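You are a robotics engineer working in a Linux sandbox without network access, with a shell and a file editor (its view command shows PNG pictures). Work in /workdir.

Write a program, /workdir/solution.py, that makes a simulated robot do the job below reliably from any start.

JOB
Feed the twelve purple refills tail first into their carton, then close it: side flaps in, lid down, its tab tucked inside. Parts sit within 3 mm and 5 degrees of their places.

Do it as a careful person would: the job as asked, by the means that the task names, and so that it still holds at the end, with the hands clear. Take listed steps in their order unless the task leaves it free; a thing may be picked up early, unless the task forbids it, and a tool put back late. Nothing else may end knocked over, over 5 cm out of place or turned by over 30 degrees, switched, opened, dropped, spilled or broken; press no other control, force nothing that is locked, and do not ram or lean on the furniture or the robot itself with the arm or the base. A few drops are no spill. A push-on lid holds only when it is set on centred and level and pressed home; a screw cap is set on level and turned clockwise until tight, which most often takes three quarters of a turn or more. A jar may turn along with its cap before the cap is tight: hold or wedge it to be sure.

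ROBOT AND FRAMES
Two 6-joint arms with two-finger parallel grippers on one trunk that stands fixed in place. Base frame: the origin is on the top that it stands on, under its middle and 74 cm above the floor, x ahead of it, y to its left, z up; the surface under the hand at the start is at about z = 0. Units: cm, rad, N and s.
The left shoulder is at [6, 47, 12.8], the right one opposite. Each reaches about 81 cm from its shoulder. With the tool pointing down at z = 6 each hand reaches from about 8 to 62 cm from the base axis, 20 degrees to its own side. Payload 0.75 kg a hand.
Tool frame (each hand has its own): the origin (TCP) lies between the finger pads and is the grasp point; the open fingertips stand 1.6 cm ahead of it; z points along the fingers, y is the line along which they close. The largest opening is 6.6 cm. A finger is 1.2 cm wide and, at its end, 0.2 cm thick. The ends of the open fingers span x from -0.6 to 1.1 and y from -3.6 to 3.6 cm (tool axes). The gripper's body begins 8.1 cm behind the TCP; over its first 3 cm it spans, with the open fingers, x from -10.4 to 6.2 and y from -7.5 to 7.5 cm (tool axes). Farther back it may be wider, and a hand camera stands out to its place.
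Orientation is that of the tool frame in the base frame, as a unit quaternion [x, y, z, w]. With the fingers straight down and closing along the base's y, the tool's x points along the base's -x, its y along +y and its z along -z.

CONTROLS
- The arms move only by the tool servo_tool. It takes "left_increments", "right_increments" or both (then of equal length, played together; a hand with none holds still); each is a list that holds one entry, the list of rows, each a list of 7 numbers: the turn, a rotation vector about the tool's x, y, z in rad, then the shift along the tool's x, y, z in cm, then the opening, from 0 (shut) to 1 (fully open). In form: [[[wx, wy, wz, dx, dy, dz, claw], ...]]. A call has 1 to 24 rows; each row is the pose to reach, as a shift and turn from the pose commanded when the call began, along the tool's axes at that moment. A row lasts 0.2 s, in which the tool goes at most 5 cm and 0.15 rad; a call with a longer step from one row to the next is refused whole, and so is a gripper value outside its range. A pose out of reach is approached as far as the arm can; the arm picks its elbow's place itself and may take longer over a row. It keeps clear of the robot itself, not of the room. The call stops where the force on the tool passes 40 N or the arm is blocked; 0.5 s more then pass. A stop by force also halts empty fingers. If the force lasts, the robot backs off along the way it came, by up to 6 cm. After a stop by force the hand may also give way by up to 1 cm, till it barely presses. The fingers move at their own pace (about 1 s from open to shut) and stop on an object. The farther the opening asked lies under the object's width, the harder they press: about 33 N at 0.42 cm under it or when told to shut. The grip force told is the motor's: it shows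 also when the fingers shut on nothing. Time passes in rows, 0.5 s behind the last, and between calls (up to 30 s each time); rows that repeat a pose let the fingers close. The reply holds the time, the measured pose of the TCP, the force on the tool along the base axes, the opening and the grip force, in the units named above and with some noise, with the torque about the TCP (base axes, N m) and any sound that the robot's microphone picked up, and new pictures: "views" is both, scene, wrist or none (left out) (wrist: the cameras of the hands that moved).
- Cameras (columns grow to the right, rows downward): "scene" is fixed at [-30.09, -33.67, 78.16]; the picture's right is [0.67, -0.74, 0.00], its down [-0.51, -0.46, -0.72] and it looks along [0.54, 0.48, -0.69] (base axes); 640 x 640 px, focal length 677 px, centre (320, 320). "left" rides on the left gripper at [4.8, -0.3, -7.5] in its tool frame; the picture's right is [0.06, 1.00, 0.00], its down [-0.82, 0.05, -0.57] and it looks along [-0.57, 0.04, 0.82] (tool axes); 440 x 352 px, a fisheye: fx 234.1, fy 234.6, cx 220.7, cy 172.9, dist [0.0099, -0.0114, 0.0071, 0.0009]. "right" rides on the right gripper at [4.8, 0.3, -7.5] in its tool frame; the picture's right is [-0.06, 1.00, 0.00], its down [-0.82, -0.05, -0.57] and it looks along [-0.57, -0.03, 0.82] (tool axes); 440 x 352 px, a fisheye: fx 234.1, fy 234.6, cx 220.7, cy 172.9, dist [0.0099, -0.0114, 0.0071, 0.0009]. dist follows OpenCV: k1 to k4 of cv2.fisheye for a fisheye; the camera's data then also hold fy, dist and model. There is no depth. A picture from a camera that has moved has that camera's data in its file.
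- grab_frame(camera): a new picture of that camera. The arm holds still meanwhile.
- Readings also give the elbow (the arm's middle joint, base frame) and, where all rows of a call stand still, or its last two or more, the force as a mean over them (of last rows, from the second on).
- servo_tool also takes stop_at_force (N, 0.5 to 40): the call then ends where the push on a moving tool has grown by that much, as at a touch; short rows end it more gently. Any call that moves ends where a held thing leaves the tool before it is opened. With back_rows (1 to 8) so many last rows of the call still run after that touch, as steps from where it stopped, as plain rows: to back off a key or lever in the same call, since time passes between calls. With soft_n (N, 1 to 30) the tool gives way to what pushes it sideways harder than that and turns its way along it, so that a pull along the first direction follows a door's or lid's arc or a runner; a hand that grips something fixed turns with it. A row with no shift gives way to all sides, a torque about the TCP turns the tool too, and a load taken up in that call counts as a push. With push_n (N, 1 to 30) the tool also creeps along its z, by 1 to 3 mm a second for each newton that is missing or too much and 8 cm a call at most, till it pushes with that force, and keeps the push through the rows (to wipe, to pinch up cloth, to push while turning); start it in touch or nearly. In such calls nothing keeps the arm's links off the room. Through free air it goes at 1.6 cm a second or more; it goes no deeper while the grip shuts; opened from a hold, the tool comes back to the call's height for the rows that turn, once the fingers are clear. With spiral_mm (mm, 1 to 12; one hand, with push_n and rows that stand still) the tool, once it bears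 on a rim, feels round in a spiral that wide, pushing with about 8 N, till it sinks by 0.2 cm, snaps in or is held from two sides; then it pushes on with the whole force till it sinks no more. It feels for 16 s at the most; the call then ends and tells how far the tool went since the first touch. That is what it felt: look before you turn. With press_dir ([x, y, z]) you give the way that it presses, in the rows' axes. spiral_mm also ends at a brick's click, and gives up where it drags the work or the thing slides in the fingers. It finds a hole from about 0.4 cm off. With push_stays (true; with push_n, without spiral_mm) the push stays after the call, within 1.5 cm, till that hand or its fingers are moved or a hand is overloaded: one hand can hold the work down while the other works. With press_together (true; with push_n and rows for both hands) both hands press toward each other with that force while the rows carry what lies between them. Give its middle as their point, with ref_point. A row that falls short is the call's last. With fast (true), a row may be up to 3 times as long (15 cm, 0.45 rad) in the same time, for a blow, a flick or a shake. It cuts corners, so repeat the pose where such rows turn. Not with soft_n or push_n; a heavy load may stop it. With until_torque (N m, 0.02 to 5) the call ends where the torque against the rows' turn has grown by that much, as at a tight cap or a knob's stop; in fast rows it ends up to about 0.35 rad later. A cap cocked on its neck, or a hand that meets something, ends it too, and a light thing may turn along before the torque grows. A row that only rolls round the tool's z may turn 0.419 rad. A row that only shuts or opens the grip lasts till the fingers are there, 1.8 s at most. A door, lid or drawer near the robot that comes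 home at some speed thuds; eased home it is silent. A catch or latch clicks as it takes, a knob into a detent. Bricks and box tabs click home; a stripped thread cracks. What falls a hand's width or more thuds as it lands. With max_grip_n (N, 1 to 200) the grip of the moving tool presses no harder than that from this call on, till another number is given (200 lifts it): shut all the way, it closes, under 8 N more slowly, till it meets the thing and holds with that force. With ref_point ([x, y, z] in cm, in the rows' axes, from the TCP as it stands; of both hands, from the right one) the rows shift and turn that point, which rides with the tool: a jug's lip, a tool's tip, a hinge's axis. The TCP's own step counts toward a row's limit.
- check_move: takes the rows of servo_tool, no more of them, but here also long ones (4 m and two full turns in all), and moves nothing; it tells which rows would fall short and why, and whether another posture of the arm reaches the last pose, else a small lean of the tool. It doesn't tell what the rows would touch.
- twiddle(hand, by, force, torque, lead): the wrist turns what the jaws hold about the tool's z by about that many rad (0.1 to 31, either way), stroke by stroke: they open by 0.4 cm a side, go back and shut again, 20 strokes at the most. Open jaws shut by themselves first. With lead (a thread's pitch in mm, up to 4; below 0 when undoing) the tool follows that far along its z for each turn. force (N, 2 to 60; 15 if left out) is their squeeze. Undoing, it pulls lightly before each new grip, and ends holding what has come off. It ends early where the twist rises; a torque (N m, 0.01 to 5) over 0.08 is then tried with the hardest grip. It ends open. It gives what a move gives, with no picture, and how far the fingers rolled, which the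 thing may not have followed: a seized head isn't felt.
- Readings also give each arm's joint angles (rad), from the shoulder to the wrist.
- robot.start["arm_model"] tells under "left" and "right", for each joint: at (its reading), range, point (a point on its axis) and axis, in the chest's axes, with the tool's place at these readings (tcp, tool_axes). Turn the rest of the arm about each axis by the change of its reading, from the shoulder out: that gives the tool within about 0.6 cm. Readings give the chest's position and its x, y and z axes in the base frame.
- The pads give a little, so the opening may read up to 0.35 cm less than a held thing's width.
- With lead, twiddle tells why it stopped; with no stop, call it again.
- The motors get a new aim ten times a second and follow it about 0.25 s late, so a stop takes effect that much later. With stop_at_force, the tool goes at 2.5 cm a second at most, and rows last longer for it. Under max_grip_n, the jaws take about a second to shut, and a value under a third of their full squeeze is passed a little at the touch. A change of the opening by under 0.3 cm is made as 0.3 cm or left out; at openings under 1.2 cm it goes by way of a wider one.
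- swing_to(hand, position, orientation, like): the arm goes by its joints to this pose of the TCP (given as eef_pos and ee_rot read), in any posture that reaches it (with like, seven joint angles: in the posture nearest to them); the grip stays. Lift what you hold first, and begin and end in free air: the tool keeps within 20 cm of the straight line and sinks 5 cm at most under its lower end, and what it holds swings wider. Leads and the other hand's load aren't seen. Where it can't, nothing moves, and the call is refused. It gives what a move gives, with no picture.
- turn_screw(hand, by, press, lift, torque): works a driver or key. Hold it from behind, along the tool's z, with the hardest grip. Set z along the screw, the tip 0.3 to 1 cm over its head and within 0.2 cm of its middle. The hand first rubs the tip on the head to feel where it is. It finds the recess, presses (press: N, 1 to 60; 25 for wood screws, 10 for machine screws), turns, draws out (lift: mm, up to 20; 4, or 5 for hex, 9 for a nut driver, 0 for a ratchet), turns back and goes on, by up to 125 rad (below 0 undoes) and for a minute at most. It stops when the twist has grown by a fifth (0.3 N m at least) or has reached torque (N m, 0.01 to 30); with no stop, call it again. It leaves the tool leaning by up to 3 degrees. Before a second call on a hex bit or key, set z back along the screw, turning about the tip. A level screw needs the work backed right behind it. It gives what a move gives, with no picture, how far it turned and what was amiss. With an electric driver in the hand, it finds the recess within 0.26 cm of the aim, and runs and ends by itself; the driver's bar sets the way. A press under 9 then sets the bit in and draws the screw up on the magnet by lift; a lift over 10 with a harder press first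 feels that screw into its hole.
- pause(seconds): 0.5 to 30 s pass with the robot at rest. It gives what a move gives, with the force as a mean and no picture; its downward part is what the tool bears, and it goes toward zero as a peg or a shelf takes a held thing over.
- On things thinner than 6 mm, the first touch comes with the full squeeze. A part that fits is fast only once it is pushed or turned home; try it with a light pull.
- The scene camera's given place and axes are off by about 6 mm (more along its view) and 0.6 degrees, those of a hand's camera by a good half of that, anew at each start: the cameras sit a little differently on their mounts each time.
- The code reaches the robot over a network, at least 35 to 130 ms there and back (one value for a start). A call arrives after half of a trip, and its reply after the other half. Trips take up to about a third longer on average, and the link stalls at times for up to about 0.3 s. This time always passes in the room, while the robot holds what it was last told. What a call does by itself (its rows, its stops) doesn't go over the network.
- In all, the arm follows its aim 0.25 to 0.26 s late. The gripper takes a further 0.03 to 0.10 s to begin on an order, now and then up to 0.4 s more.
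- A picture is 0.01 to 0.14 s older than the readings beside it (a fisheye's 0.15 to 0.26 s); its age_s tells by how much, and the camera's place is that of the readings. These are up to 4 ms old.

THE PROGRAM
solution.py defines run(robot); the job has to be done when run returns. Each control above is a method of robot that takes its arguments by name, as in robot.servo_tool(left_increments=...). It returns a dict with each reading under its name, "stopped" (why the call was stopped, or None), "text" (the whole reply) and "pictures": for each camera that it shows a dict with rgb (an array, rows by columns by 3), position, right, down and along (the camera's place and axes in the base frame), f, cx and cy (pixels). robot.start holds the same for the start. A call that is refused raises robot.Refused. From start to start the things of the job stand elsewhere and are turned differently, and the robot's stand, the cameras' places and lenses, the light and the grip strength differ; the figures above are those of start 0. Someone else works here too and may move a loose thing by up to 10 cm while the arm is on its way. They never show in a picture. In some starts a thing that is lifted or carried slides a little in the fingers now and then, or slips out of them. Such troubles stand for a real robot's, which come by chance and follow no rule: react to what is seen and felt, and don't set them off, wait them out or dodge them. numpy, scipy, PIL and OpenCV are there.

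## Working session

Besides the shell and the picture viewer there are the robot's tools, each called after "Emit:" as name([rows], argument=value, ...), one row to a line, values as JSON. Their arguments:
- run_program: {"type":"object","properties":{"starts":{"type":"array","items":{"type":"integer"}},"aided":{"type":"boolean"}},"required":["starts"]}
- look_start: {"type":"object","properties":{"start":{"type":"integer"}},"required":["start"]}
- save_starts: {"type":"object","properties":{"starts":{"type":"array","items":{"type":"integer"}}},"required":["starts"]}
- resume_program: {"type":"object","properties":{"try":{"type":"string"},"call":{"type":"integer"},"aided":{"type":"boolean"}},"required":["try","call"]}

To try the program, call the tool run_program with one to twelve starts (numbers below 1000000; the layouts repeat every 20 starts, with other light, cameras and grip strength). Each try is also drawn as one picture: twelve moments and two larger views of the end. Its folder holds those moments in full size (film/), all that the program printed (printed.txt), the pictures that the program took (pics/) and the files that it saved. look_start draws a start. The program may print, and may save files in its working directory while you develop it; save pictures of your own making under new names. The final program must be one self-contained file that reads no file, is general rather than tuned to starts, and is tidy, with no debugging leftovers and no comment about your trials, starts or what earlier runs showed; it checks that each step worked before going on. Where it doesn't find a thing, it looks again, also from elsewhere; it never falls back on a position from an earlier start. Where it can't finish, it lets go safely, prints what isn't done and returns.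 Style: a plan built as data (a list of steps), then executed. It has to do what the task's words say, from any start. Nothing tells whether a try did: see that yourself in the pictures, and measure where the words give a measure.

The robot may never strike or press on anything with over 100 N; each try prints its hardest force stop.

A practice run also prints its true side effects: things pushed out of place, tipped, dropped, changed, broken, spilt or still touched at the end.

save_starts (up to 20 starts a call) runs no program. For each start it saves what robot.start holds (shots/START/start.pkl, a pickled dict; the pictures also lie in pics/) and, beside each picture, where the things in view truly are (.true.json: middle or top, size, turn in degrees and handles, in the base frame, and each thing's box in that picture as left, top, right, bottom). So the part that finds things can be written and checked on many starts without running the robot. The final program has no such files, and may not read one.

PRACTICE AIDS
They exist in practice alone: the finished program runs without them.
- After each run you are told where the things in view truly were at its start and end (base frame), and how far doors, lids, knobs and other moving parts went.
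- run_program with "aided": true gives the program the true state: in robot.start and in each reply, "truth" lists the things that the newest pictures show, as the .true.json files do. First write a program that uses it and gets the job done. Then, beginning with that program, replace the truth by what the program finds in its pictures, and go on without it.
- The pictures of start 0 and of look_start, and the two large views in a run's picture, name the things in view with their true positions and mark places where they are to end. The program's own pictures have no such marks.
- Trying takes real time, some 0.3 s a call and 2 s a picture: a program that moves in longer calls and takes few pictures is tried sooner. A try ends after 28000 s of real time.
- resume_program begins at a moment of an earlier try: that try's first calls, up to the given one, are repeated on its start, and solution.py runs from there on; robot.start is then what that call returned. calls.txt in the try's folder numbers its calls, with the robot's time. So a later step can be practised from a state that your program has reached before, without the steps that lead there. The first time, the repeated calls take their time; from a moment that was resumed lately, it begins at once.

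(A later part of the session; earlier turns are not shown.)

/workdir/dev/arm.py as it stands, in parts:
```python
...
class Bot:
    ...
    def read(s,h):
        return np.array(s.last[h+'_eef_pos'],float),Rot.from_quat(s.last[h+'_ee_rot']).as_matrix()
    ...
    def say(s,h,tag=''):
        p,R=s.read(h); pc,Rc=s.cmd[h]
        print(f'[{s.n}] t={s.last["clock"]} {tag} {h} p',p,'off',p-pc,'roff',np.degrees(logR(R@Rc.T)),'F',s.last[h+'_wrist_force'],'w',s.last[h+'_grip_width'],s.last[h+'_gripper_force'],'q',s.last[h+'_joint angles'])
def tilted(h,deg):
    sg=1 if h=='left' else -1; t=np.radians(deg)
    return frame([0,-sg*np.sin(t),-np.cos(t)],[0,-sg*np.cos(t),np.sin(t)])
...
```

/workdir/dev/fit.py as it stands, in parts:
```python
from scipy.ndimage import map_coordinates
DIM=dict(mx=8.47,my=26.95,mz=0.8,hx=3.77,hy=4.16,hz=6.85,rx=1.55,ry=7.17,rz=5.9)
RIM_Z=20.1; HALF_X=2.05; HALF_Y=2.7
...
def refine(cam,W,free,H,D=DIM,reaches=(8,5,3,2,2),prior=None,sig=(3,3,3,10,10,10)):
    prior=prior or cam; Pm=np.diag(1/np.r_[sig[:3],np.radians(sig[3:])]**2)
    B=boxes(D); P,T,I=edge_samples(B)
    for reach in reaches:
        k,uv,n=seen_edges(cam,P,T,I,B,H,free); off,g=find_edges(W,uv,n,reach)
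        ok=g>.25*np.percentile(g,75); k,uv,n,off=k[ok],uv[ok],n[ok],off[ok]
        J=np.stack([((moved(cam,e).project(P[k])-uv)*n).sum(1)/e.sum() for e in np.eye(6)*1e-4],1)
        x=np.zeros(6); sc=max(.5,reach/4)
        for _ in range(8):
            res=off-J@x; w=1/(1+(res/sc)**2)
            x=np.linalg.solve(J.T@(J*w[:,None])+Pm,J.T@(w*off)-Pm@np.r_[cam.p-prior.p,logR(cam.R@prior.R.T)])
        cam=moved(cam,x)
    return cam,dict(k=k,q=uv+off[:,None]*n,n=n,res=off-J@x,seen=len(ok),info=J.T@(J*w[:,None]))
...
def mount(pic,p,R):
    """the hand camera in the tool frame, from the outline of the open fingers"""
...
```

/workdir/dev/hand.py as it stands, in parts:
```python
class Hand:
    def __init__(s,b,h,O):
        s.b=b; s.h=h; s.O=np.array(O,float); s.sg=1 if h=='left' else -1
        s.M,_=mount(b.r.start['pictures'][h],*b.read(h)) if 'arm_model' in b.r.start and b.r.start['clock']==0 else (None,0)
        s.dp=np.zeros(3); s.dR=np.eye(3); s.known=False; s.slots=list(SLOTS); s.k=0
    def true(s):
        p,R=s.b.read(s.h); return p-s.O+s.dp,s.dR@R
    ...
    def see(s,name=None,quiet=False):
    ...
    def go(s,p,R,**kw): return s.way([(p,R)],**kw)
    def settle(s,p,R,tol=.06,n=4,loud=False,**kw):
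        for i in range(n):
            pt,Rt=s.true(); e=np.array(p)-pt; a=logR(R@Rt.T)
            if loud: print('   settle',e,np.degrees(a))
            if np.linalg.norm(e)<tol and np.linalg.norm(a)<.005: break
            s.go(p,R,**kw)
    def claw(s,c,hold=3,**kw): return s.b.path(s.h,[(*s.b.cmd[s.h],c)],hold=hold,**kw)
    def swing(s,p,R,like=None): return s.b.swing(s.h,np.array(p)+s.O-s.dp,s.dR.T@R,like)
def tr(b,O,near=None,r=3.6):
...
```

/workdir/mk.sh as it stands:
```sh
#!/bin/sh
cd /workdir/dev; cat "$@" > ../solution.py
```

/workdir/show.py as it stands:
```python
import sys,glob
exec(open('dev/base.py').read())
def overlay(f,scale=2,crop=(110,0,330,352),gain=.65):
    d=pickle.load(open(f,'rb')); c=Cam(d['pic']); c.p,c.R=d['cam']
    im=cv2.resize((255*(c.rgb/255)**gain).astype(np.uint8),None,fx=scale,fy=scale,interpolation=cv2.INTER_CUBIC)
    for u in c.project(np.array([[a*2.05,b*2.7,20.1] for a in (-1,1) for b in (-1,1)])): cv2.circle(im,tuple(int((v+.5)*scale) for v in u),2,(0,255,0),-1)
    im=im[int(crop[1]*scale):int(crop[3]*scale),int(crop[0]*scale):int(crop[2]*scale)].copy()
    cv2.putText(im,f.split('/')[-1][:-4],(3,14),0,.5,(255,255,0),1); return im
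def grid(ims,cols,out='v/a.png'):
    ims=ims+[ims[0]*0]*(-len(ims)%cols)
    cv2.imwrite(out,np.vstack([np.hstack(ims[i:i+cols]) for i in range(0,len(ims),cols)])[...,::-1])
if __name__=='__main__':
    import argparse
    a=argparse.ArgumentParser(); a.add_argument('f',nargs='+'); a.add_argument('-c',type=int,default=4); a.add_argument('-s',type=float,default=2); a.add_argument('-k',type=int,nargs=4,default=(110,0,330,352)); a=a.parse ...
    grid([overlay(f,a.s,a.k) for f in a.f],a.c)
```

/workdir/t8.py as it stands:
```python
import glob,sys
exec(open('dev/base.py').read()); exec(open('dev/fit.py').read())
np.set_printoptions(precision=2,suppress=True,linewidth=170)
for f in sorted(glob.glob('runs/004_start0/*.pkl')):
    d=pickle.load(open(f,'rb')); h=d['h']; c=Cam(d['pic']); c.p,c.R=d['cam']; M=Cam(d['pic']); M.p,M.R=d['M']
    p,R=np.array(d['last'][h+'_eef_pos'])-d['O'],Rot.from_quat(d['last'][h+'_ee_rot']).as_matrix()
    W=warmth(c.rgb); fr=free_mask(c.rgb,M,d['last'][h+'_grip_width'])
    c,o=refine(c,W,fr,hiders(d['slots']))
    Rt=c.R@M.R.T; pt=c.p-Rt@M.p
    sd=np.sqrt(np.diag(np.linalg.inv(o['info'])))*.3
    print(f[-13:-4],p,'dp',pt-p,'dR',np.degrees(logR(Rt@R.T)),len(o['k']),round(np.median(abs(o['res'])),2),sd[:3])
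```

```bash
cd /workdir; python3 - <<'E'
s=open('dev/fit.py').read()
s=s.replace("DIM=dict(mx=8.47,my=26.95,mz=0.8,hx=3.77,hy=4.16,hz=6.85,rx=1.55,ry=7.17,rz=5.9)","DIM=dict(mx=8.37,my=26.86,mz=0.83,hx=3.83,hy=4.22,hz=6.97,rx=1.62,ry=7.21,rz=6.02)")
s=s.replace("k,uv,n,off=k[ok],uv[ok],n[ok],off[ok]","k,uv,n,off=k[ok],uv[ok],n[ok],off[ok]-.48")
open('dev/fit.py','w').write(s)
s=open('dev/hand.py').read()
s=s.replace("        s.M,_=mount(b.r.start['pictures'][h],*b.read(h)) if 'arm_model' in b.r.start and b.r.start['clock']==0 else (None,0)\n","        s.M,_=mount(b.r.start['pictures'][h],*b.read(h)) if b.r.start['clock']==0 else (None,0)\n")
open('dev/hand.py','w').write(s)
E
python3 t8.py | cut -c1-130 | sed -n '7,20p'
cat > dev/e3.py <<'E'
def run(robot):
    b=Bot(robot); O=np.array([18.8,.5,0])
    L=Hand(b,'left',O); Rr=Hand(b,'right',O)
    b.go('left',[27,22,33]); b.go('right',[28,-22,34])
    R=tilted('left',40); R2=tilted('right',60)
    L.swing([0,20,30],R,like=[.8,-.4,0,2,.5,.9,2.3]); L.see('ov')
    Rr.swing([0,-18,30],R2,like=[.8,-.4,0,2,-.5,.9,-2.3]); b.say('right'); Rr.see('ov')
    Rr.settle([0,-10,26],R2,n=2); Rr.see('obs')
    L.settle([0,7,26],R,n=2); L.see('a')
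    L.claw(0)
    tip=np.array([-.1,0,1.55])
    def to(p,look=True,n=2,**kw):
        L.settle(np.array(p)-R@tip,R,n=n,v=1,**kw); pt,Rt=L.true()
        if look: Rr.see('obs',quiet=True); print(b.n,'want',p,'tip',pt+Rt@tip,b.last['left_wrist_force']); tr(b,O)
    to([0,4.6,21.2]); to([0,2.7,21.2]); to([0,4.6,21.2]); to([0,1.7,21.2]); to([0,1.7,23]); to([0,1.7,20.5]); to([0,1.7,23]); to([0,1.7,20.0]); to([0,1.7,19.6]);  to([0,1.7,23]); robot.pause(seconds=10); to([0,1.7,23])
    # lid
    to([0,4,26],False); to([6.5,4,26],False); to([6.5,0,26],False)
    to([6.5,0,24.2]); to([4.5,0,24.2]); to([2.5,0,24.2]); to([.5,0,24.2]); to([.5,0,27]); to([.5,0,22]); to([.5,0,27]); to([.5,0,21]); to([.5,0,20.2]); to([.5,0,27])
E
./mk.sh base.py arm.py fit.py hand.py e3.py
```

```text
/033_over [-0.3   0.52 41.58] dp [-0.19 -0.47 -0.47] dR [ 1.02 -4.91  0.05] 76 0.1 [0.2  0.2  0.05]
/038_over [ 0.6   1.35 39.29] dp [ 0.1  -0.68 -0.6 ] dR [ 1.4  -4.64 -0.37] 137 0.23 [0.14 0.13 0.04]
t0/042_in [-0.75  1.41 23.48] dp [-0.18 -0.28 -0.77] dR [ 0.87 -4.92 -2.62] 129 0.17 [0.07 0.11 0.08]
t0/045_in [ 0.09 -0.18 23.31] dp [-0.24 -0.45 -0.69] dR [ 1.29 -4.86 -2.57] 137 0.2 [0.06 0.17 0.07]
t0/048_in [ 0.21 -0.48 23.18] dp [-0.3  -0.28 -0.73] dR [ 0.89 -4.98 -2.52] 139 0.21 [0.06 0.13 0.06]
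t0/050_in [ 0.33 -0.93 23.22] dp [-0.29 -0.34 -0.71] dR [ 1.14 -4.96 -2.51] 141 0.15 [0.06 0.09 0.05]
t0/053_in [ 0.33 -0.34 23.24] dp [-0.26 -0.31 -0.74] dR [ 1.05 -4.9  -2.61] 140 0.19 [0.06 0.13 0.07]
t0/056_in [ 1.75 -0.36 23.51] dp [-0.31 -0.33 -0.69] dR [ 1.43 -4.94 -2.52] 88 0.11 [0.06 0.25 0.12]
t0/059_in [ 2.16 -0.5  23.49] dp [-0.31 -0.35 -0.7 ] dR [ 1.38 -4.93 -2.48] 80 0.09 [0.06 0.27 0.13]
t0/062_in [ 1.44 -0.23 21.8 ] dp [-0.33 -0.35 -0.63] dR [ 1.2  -4.91 -2.84] 79 0.12 [0.06 0.16 0.09]
0/064_rel [ 1.39 -0.22 21.77] dp [-0.27 -0.43 -0.56] dR [ 1.55 -4.85 -2.76] 95 0.16 [0.06 0.15 0.09]
066_after [-0.02  0.08 27.19] dp [-0.12 -0.45 -0.66] dR [ 1.42 -4.93 -2.05] 194 0.27 [0.07 0.05 0.02]
0/073_pre [ 3.19 23.44 22.51] dp [ 0.04  0.15 -1.08] dR [ 3.7  -3.41 -2.26] 163 0.14 [0.03 0.05 0.03]
0/078_pre [ 4.02 22.84 23.01] dp [-0.05  0.11 -1.11] dR [ 3.84 -3.41 -2.34] 177 0.14 [0.04 0.05 0.03]
```

Emit:
run_program(starts=[0], aided=true)

```text
start 0: the program ran to its end; ended at 93 s after 83 calls; force stops 0; side effects: none; picture: runs/005_start0/film.png
truly, at the start (base frame, cm): purple ink refill middle [14.8, 14.0, 10.3], turned 180.0 degrees; purple ink refill middle [22.8, 14.0, 10.3], turned 180.0 degrees; purple ink refill middle [14.8, 18.5, 10.3], turned 180.0 degrees; purple ink refill middle [22.8, 18.5, 10.3], turned 180.0 degrees; purple ink refill middle [14.8, 23.0, 10.3], turned 180.0 degrees; purple ink refill middle [22.8, 23.0, 10.3], turned 180.0 degrees; purple ink refill middle [14.8, -13.0, 10.3], turned 180.0 degrees; purple ink refill middle [22.8, -13.0, 10.3], turned 180.0 degrees; purple ink refill middle [14.8, -17.5, 10.3], turned 180.0 degrees; purple ink refill middle [22.8, -17.5, 10.3], turned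 180.0 degrees; purple ink refill middle [14.8, -22.0, 10.3], turned 180.0 degrees; purple ink refill middle [22.8, -22.0, 10.3], turned 180.0 degrees; purple ink carton tuck tab middle [23.4, 0.5, 24.1], turned to 12.0 degrees (shut 100.0, open 0.0); purple ink carton lid middle [22.0, 0.5, 21.7], turned to 122.0 degrees (shut 0.0, open 150.0); purple ink carton right flap middle [19.0, -2.7, 21.0], turned to 118.0 degrees (shut 0.0, open 140.0); purple ink carton left flap middle [19.0, 3.6, 21.1], turned to 112.0 degrees (shut 0.0, open 140.0)
truly, at the end (base frame, cm): purple ink refill middle [14.6, 14.9, 10.3], turned 172.0 degrees; purple ink refill middle [22.7, 14.9, 10.3], turned 172.0 degrees; purple ink refill middle [14.6, 19.4, 10.3], turned 172.0 degrees; purple ink refill middle [22.7, 19.4, 10.3], turned 172.0 degrees; purple ink refill middle [14.6, 23.9, 10.3], turned 172.0 degrees; purple ink refill middle [22.7, 23.9, 10.3], turned 172.0 degrees; purple ink refill middle [14.6, -12.1, 10.3], turned 172.0 degrees; purple ink refill middle [22.7, -12.1, 10.3], turned 172.0 degrees; purple ink refill middle [14.6, -16.6, 10.3], turned 172.0 degrees; purple ink refill middle [22.7, -16.6, 10.3], turned 172.0 degrees; purple ink refill middle [14.6, -21.1, 10.3], turned 172.0 degrees; purple ink refill middle [22.7, -21.1, 10.3], turned 172.0 degrees; purple ink carton tuck tab middle [21.0, 1.4, 24.9], turned to 16.0 degrees (shut 100.0, open 0.0); purple ink carton lid middle [21.0, 1.4, 22.1], turned to 92.8 degrees (shut 0.0, open 150.0); purple ink carton left flap middle [18.9, 3.3, 20.8], turned to 39.7 degrees (shut 0.0, open 140.0); purple ink carton right flap middle [18.8, -1.7, 21.0], turned to 118.0 degrees (shut 0.0, open 140.0)
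truly, parts that move: purple ink carton tuck tab turns from 100 (shut) to 0 (open) degrees: 12 at the start, 12 to 50.3 on the way, 16 at the end; purple ink carton lid turns from 0 (shut) to 150 (open) degrees: 122 at the start, 72.2 to 126.2 on the way, 92.8 at the end; purple ink carton right flap turns from 0 (shut) to 140 (open) degrees: 118 at the start, 118 to 118 on the way, 118 at the end; purple ink carton left flap turns from 0 (shut) to 140 (open) degrees: 112 at the start, -0.1 to 112 on the way, 39.7 at the end
refill [-4.2 18.9 10.3] yaw 180.0 tilt 90 [1.3, 19.3] | 
       refill [ 3.9 18.9 10.3] yaw 180.0 tilt 90 [1.3, 19.3] | 
       refill [-4.2 23.4 10.3] yaw 180.0 tilt 90 [1.3, 19.3] | 
       refill [ 3.9 23.4 10.3] yaw 180.0 tilt 90 [1.3, 19.3] | 
       refill [ -4.2 -12.6  10.3] yaw 180.0 tilt 90 [1.3, 19.3] | 
       refill [  3.9 -12.6  10.3] yaw 180.0 tilt 90 [1.3, 19.3] | 
       refill [ -4.2 -17.1  10.3] yaw 180.0 tilt 90 [1.3, 19.3] | 
       refill [  3.9 -17.1  10.3] yaw 180.0 tilt 90 [1.3, 19.3] | 
       refill [ -4.2 -21.6  10.3] yaw 180.0 tilt 90 [1.3, 19.3] | 
       refill [  3.9 -21.6  10.3] yaw 180.0 tilt 90 [1.3, 19.3]
79 want [0.5, 0, 20.2] tip [ 0.5  -0.08 20.16] [-0.6, 0.4, 1.6]
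   truth: lid 98.7 | left flap 38.0 | right flap 118.0 | tuck tab 13.2 | 
       refill [-4.2 14.4 10.3] yaw -175.0 tilt 90 [1.3, 19.3] | 
       refill [ 3.9 14.4 10.3] yaw -175.0 tilt 90 [1.3, 19.3] | 
       refill [-4.2 18.9 10.3] yaw -175.0 tilt 90 [1.3, 19.3] | 
       refill [ 3.9 18.9 10.3] yaw -175.0 tilt 90 [1.3, 19.3] | 
       refill [-4.2 23.4 10.3] yaw -175.0 tilt 90 [1.3, 19.3] | 
       refill [ 3.9 23.4 10.3] yaw -175.0 tilt 90 [1.3, 19.3] | 
       refill [ -4.2 -12.6  10.3] yaw -175.0 tilt 90 [1.3, 19.3] | 
       refill [  3.9 -12.6  10.3] yaw -175.0 tilt 90 [1.3, 19.3] | 
       refill [ -4.2 -17.1  10.3] yaw -175.0 tilt 90 [1.3, 19.3] | 
       refill [  3.9 -17.1  10.3] yaw -175.0 tilt 90 [1.3, 19.3] | 
       refill [ -4.2 -21.6  10.3] yaw -175.0 tilt 90 [1.3, 19.3] | 
       refill [  3.9 -21.6  10.3] yaw -175.0 tilt 90 [1.3, 19.3]
82 want [0.5, 0, 27] tip [ 0.86  0.06 26.93] [1.2, 0.1, -3.5]
   truth: tuck tab 16.0 | lid 92.8 | left flap 39.7 | right flap 118.0 | 
       refill [-4.2 14.4 10.3] yaw 172.0 tilt 90 [1.3, 19.3] | 
       refill [ 3.9 14.4 10.3] yaw 172.0 tilt 90 [1.3, 19.3] | 
       refill [-4.2 18.9 10.3] yaw 172.0 tilt 90 [1.3, 19.3] | 
       refill [ 3.9 18.9 10.3] yaw 172.0 tilt 90 [1.3, 19.3] | 
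       refill [-4.2 23.4 10.3] yaw 172.0 tilt 90 [1.3, 19.3] | 
       refill [ 3.9 23.4 10.3] yaw 172.0 tilt 90 [1.3, 19.3] | 
       refill [ -4.2 -12.6  10.3] yaw 172.0 tilt 90 [1.3, 19.3] | 
       refill [  3.9 -12.6  10.3] yaw 172.0 tilt 90 [1.3, 19.3] | 
       refill [ -4.2 -17.1  10.3] yaw 172.0 tilt 90 [1.3, 19.3] | 
       refill [  3.9 -17.1  10.3] yaw 172.0 tilt 90 [1.3, 19.3] | 
       refill [ -4.2 -21.6  10.3] yaw 172.0 tilt 90 [1.3, 19.3] | 
       refill [  3.9 -21.6  10.3] yaw 172.0 tilt 90 [1.3, 19.3]
```

```bash
cd /workdir; R=$(ls -d runs/* | tail -1); head -n 24 $R/printed.txt | cut -c1-190; python3 show.py $R/*obs.pkl -c 6 -s 1.7 -k 130 20 310 220
```

```text
[4] see ov left p [ 0.45 19.94 28.68] jump [ 0.49 -0.04 -0.8 ] [ 2.97 -4.59 -2.  ] dp [ 0.49 -0.04 -0.8 ] dR [ 2.97 -4.59 -2.  ] 246 0.18
[5] t=9.8  right p [ 18.84 -17.38  29.51] off [ 0.04  0.12 -0.49] roff [-0.56  0.59 -0.22] F [2.5, 3.0, 0.6] w 6.6 0.1 q [0.766, -0.602, 0.0, 2.215, -2.229, -0.908, -1.148]
[6] see ov right p [ -1.16 -18.    28.92] jump [-1.2  -0.12 -0.59] [-1.34  0.92  1.18] dp [-1.2  -0.12 -0.59] dR [-1.34  0.92  1.18] 307 0.2
[9] see obs right p [-0.25 -9.87 26.04] jump [-0.28  0.04  0.05] [ 0.38 -0.41  0.55] dp [-1.48 -0.08 -0.54] dR [-0.97  0.51  1.73] 250 0.22
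[12] see a left p [-0.38  6.73 26.1 ] jump [-0.52 -0.18  0.08] [-1.53 -0.12 -0.13] dp [-0.02 -0.23 -0.72] dR [ 1.44 -4.74 -2.06] 277 0.19
16 want [0, 4.6, 21.2] tip [ 0.03  4.56 21.33] [-0.4, -0.1, 1.7]
   truth: left flap 112.0 | lid 122.0 | tuck tab 12.0 | right flap 118.0
19 want [0, 2.7, 21.2] tip [-0.1   2.66 21.12] [-1.1, 6.5, -2.4]
   truth: left flap 71.9 | lid 121.9 | tuck tab 12.0 | right flap 118.0
22 want [0, 4.6, 21.2] tip [-0.05  4.67 21.27] [2.2, -7.3, 1.1]
   truth: left flap 86.4 | lid 121.9 | tuck tab 12.0 | right flap 118.0
25 want [0, 1.7, 21.2] tip [ 0.21  1.64 21.24] [-2.5, 8.0, -2.5]
   truth: left flap 48.0 | lid 121.9 | tuck tab 12.0 | right flap 118.0
28 want [0, 1.7, 23] tip [-0.19  1.49 22.85] [2.0, -4.2, -0.4]
   truth: left flap 71.9 | lid 121.8 | tuck tab 12.0 | right flap 118.0
31 want [0, 1.7, 20.5] tip [-0.1   1.49 21.24] [2.3, -8.9, 6.7]
   truth: left flap 47.7 | lid 121.8 | right flap 118.0 | tuck tab 12.0
34 want [0, 1.7, 23] tip [ 0.18  1.7  23.12] [-1.5, 3.0, -1.8]
   truth: left flap 76.1 | lid 121.7 | tuck tab 12.0 | right flap 118.0
37 want [0, 1.7, 20.0] tip [ 0.17  1.37 20.65] [0.6, -6.5, 6.0]
   truth: left flap 20.5 | lid 121.7 | right flap 118.0 | tuck tab 12.0 | 
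       refill [-4.  13.9 10.3] yaw 27.0 tilt 90 [1.3, 19.3] | 
       refill [ 4.  13.9 10.3] yaw 168.0 tilt 90 [1.3, 19.3] | 
       refill [-4.  18.4 10.3] yaw 34.0 tilt 90 [1.3, 19.3] | 
```

View /workdir/v/a.png

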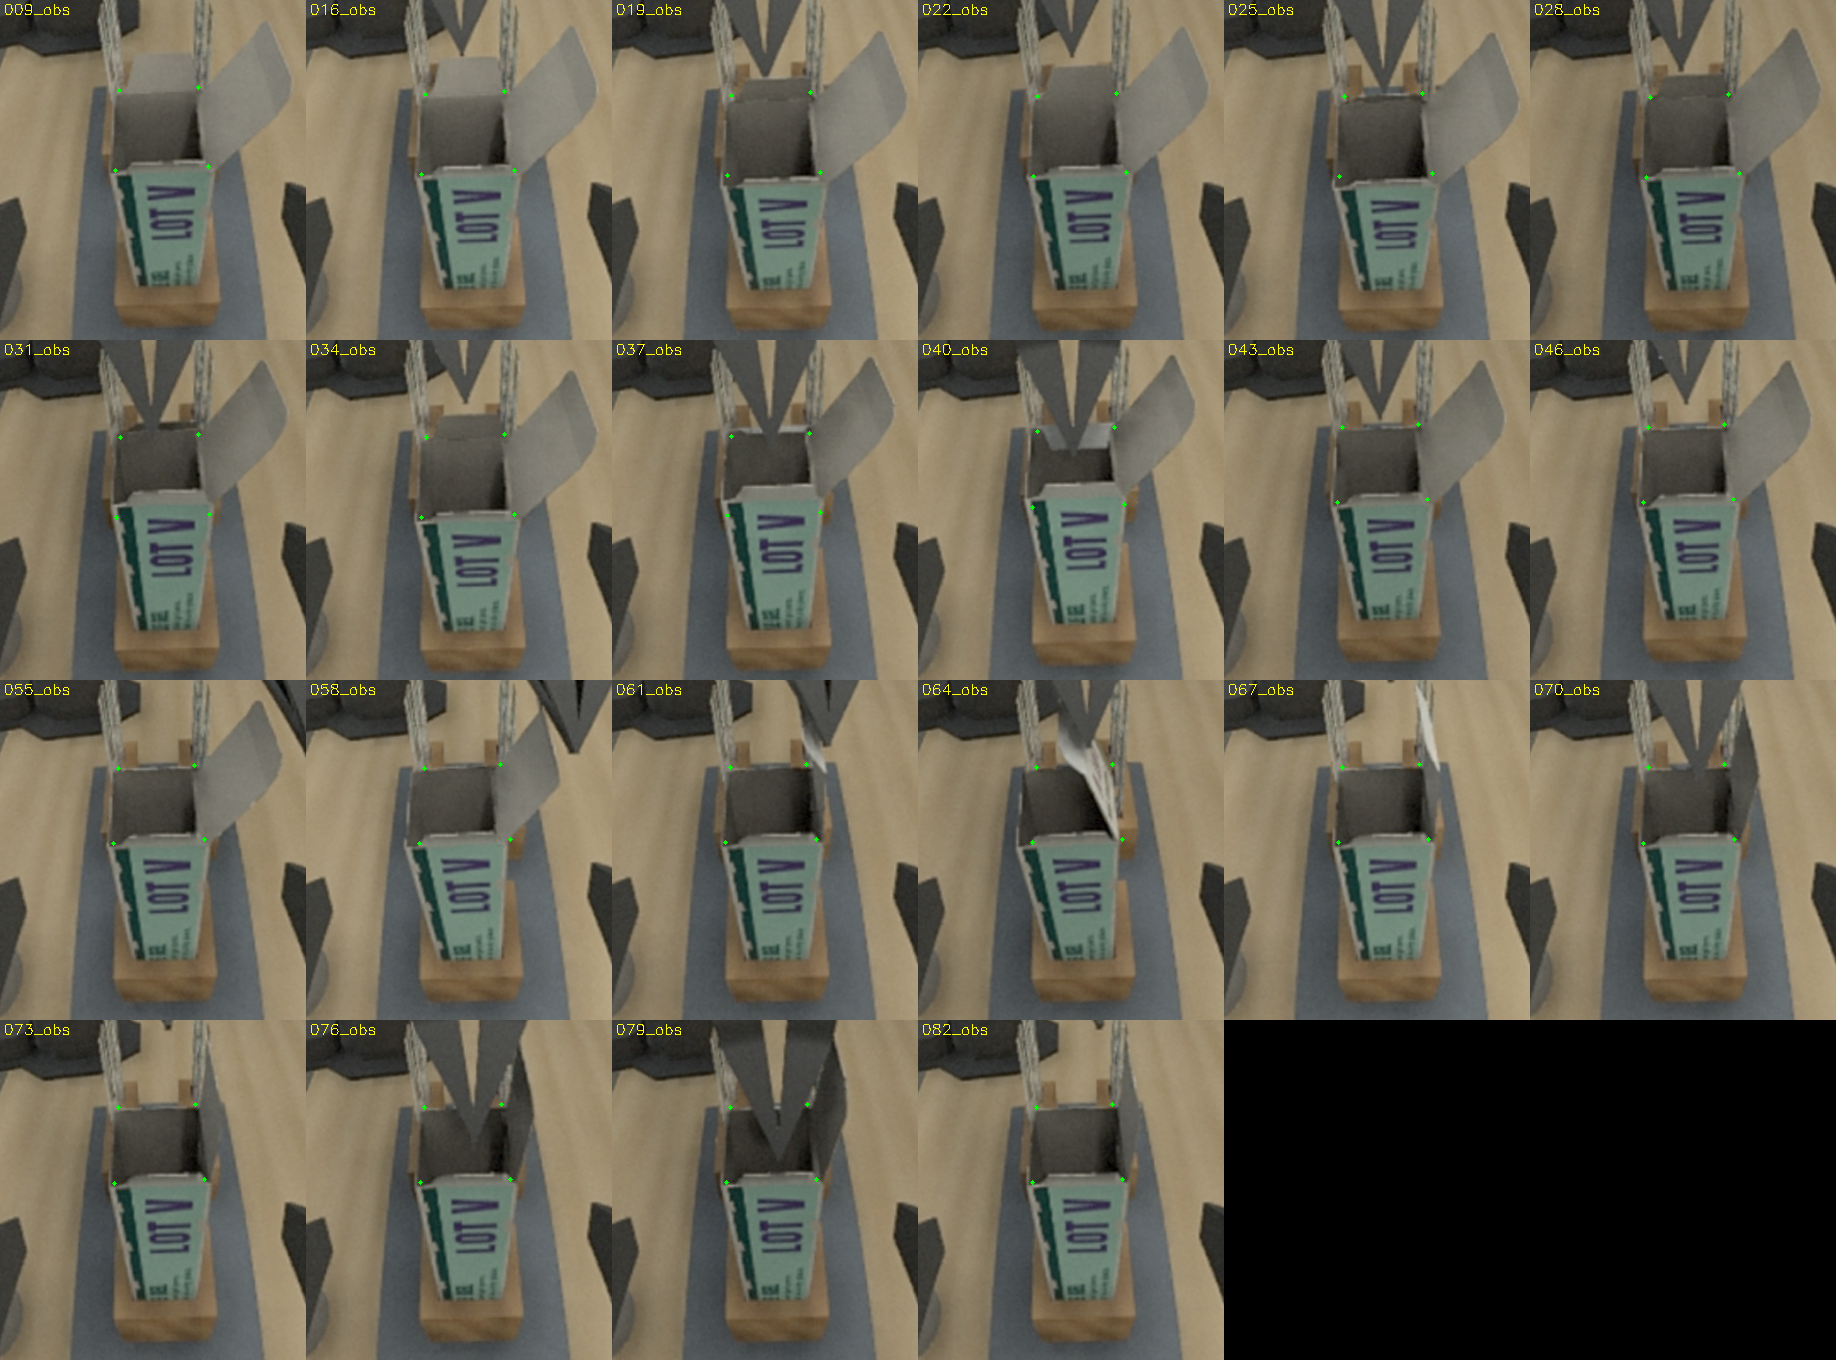

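```bash
cd /workdir; ls; ls dev runs; cat mk.sh; cat dev/base.py dev/arm.py
```

```text
ba.pkl
ba.py
dev
dump.py
mk.sh
mont.py
pics
runs
shots
show.py
solution.py
start0
t1.py
t2.py
t3.py
t4.py
t5.py
t6.py
t7.py
t8.py
t9.py
v
dev:
arm.py
base.py
e1.py
e2.py
e3.py
fit.py
hand.py

runs:
002_start1
003_start0
004_start0
005_start0
#!/bin/sh
cd /workdir/dev; cat "$@" > ../solution.py
import numpy as np, cv2, pickle, time, json
from scipy.spatial.transform import Rotation as Rot

def unit(v):
    v=np.asarray(v,float); return v/np.linalg.norm(v)
def rv(v): return Rot.from_rotvec(np.asarray(v,float)).as_matrix()
def logR(R): return Rot.from_matrix(R).as_rotvec()
def frame(z,x):
    z=unit(z); x=np.asarray(x,float); x=unit(x-z*(x@z)); return np.stack([x,np.cross(z,x),z],1)

class Cam:
    def __init__(s,pic):
        s.rgb=pic.get('rgb'); s.p=np.array(pic['position'],float)
        s.R=Rot.from_matrix(np.stack([pic['right'],pic['down'],pic['along']],1)).as_matrix()
        s.f=np.array([pic['f'],pic.get('fy',pic['f'])],float); s.c=np.array([pic['cx'],pic['cy']],float)
        s.k=np.array(pic['dist'],float) if pic.get('model')=='fisheye' else None
    def project(s,P):
        q=(np.asarray(P,float)-s.p)@s.R
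        if s.k is None: return q[...,:2]/q[...,2:]*s.f+s.c
        r=np.linalg.norm(q[...,:2],axis=-1,keepdims=True)+1e-12
        t=np.arctan2(r,q[...,2:]); t2=t*t
        return q[...,:2]/r*t*(1+t2*(s.k[0]+t2*(s.k[1]+t2*(s.k[2]+t2*s.k[3]))))*s.f+s.c
    def ray(s,uv):
        m=(np.asarray(uv,float)-s.c)/s.f
        if s.k is None: d=np.concatenate([m,np.ones_like(m[...,:1])],-1)
        else:
            td=np.linalg.norm(m,axis=-1,keepdims=True)+1e-12; t=td.copy()
            for _ in range(6):
                t2=t*t; t=td/(1+t2*(s.k[0]+t2*(s.k[1]+t2*(s.k[2]+t2*s.k[3]))))
            d=np.concatenate([m/td*np.sin(t),np.cos(t)],-1)
        d=d@s.R.T
        return d/np.linalg.norm(d,axis=-1,keepdims=True)
    def on_z(s,uv,z):
        d=s.ray(uv); return s.p+d*((z-s.p[2])/d[...,2:])

class Kin:
    def __init__(s,m,chest):
        s.at=np.array(m['at']); s.rng=np.array(m['range']); s.pt=np.array(m['point'])+chest; s.ax=np.array(m['axis'])
        s.p0=np.array(m['tcp'])+chest; s.R0=Rot.from_matrix(np.array(m['tool_axes']).T).as_matrix()
    def fk(s,q,jac=False):
        R=np.eye(3); t=np.zeros(3); A=[];P=[]
        for i in range(7):
            A.append(R@s.ax[i]); P.append(R@s.pt[i]+t)
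            Ri=rv(s.ax[i]*(q[i]-s.at[i])); t=t+R@(s.pt[i]-Ri@s.pt[i]); R=R@Ri
        p=R@s.p0+t; Rt=R@s.R0
        if not jac: return p,Rt
        J=np.array([np.r_[np.cross(a,p-o),a] for a,o in zip(A,P)]).T
        return p,Rt,J,np.array(P)
    def ik(s,p,R,q0):
        q=np.array(q0,float)
        for _ in range(100):
            pp,RR,J,_=s.fk(q,True); w=np.r_[1,1,1,20,20,20.]
            e=np.r_[p-pp,logR(R@RR.T)]*w; J=J*w[:,None]
            dq=np.linalg.solve(J.T@J+1.0*np.eye(7),J.T@e); dq*=min(1,0.3/(abs(dq).max()+1e-9))
            q=np.clip(q+dq,s.rng[:,0],s.rng[:,1])
            if np.linalg.norm(e)<1e-3: break
        return q,np.linalg.norm(e)

np.set_printoptions(precision=2,suppress=True,linewidth=170)
class Bot:
    def __init__(s,robot):
        s.r=robot; s.last=robot.start; s.n=0
        s.cmd={h:s.read(h) for h in ('left','right')}
        s.claw={h:min(1.0,s.last[h+'_grip_width']/6.6) for h in ('left','right')}
        s.truth=robot.start.get('truth')
    def read(s,h):
        return np.array(s.last[h+'_eef_pos'],float),Rot.from_quat(s.last[h+'_ee_rot']).as_matrix()
    def took(s,r):
        if 'left_eef_pos' in r or 'right_eef_pos' in r: s.last={**s.last,**r}
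        if r.get('truth'): s.truth=r['truth']
        s.n+=1
        return r
    def path(s,h,way,claw=None,v=2.5,w=0.12,hold=1,**kw):
        """way: list of (p,R[,claw])"""
        poses=[]; p0,R0=s.cmd[h]
        c=s.claw[h] if claw is None else claw
        for t in way:
            p,R=np.array(t[0],float),t[1]
            if len(t)>2: c=t[2]
            a=logR(R0.T@R); n=max(1,int(np.ceil(max(np.linalg.norm(p-p0)/v,np.linalg.norm(a)/w))))
            poses+=[(p0+(p-p0)*i/n,R0@rv(a*i/n),c) for i in range(1,n+1)]; p0,R0=p,R
        poses+=[poses[-1]]*hold
        for i in range(0,len(poses),24):
            part=poses[i:i+24]; p0,R0=s.cmd[h]
            rows=[[*map(float,logR(R0.T@R)),*map(float,R0.T@(p-p0)),float(c)] for p,R,c in part]
            r=s.took(s.r.servo_tool(**{h+'_increments':[rows]},**kw))
            s.cmd[h]=part[-1][:2]; s.claw[h]=part[-1][2]
            if r['stopped']:
                print('STOP',h,r['stopped']); s.cmd[h]=s.read(h); break
        return r
    def go(s,h,p,R=None,**kw):
        return s.path(h,[(p,s.cmd[h][1] if R is None else R)],**kw)
    def swing(s,h,p,R,like=None):
        kw={} if like is None else {'like':[float(x) for x in like]}
        r=s.took(s.r.swing_to(hand=h,position=[float(x) for x in p],orientation=[float(x) for x in Rot.from_matrix(R).as_quat()],**kw))
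        s.cmd[h]=(np.array(p,float),R); return r
    def shot(s,cam,name=None):
        r=s.took(s.r.grab_frame(camera=cam)); pic=r['pictures'][cam]
        if name: pickle.dump({'pic':pic,'last':{k:v for k,v in s.last.items() if k not in('pictures',)},'cmd':dict(s.cmd),'truth':s.truth},open(f'{name}.pkl','wb'))
        return pic
    def say(s,h,tag=''):
        p,R=s.read(h); pc,Rc=s.cmd[h]
        print(f'[{s.n}] t={s.last["clock"]} {tag} {h} p',p,'off',p-pc,'roff',np.degrees(logR(R@Rc.T)),'F',s.last[h+'_wrist_force'],'w',s.last[h+'_grip_width'],s.last[h+'_gripper_force'],'q',s.last[h+'_joint angles'])
def tilted(h,deg):
    sg=1 if h=='left' else -1; t=np.radians(deg)
    return frame([0,-sg*np.sin(t),-np.cos(t)],[0,-sg*np.cos(t),np.sin(t)])
def cam_pose(h,at,look,down):
    """tool pose that puts the hand camera at `at` looking at `look` with picture-down near `down`"""
    sg=1 if h=='left' else -1
    Rc=Rot.from_matrix(np.array([[.06*sg,1,0],[-.82,.05*sg,-.57],[-.57,.035*sg,.82]]).T).as_matrix()
    z=unit(np.subtract(look,at)); x=unit(np.cross(down,z)); C=np.stack([x,np.cross(z,x),z],1)
    R=C@Rc.T; return np.array(at,float)-R@np.array([4.8,-.3*sg,-7.5]),R
```

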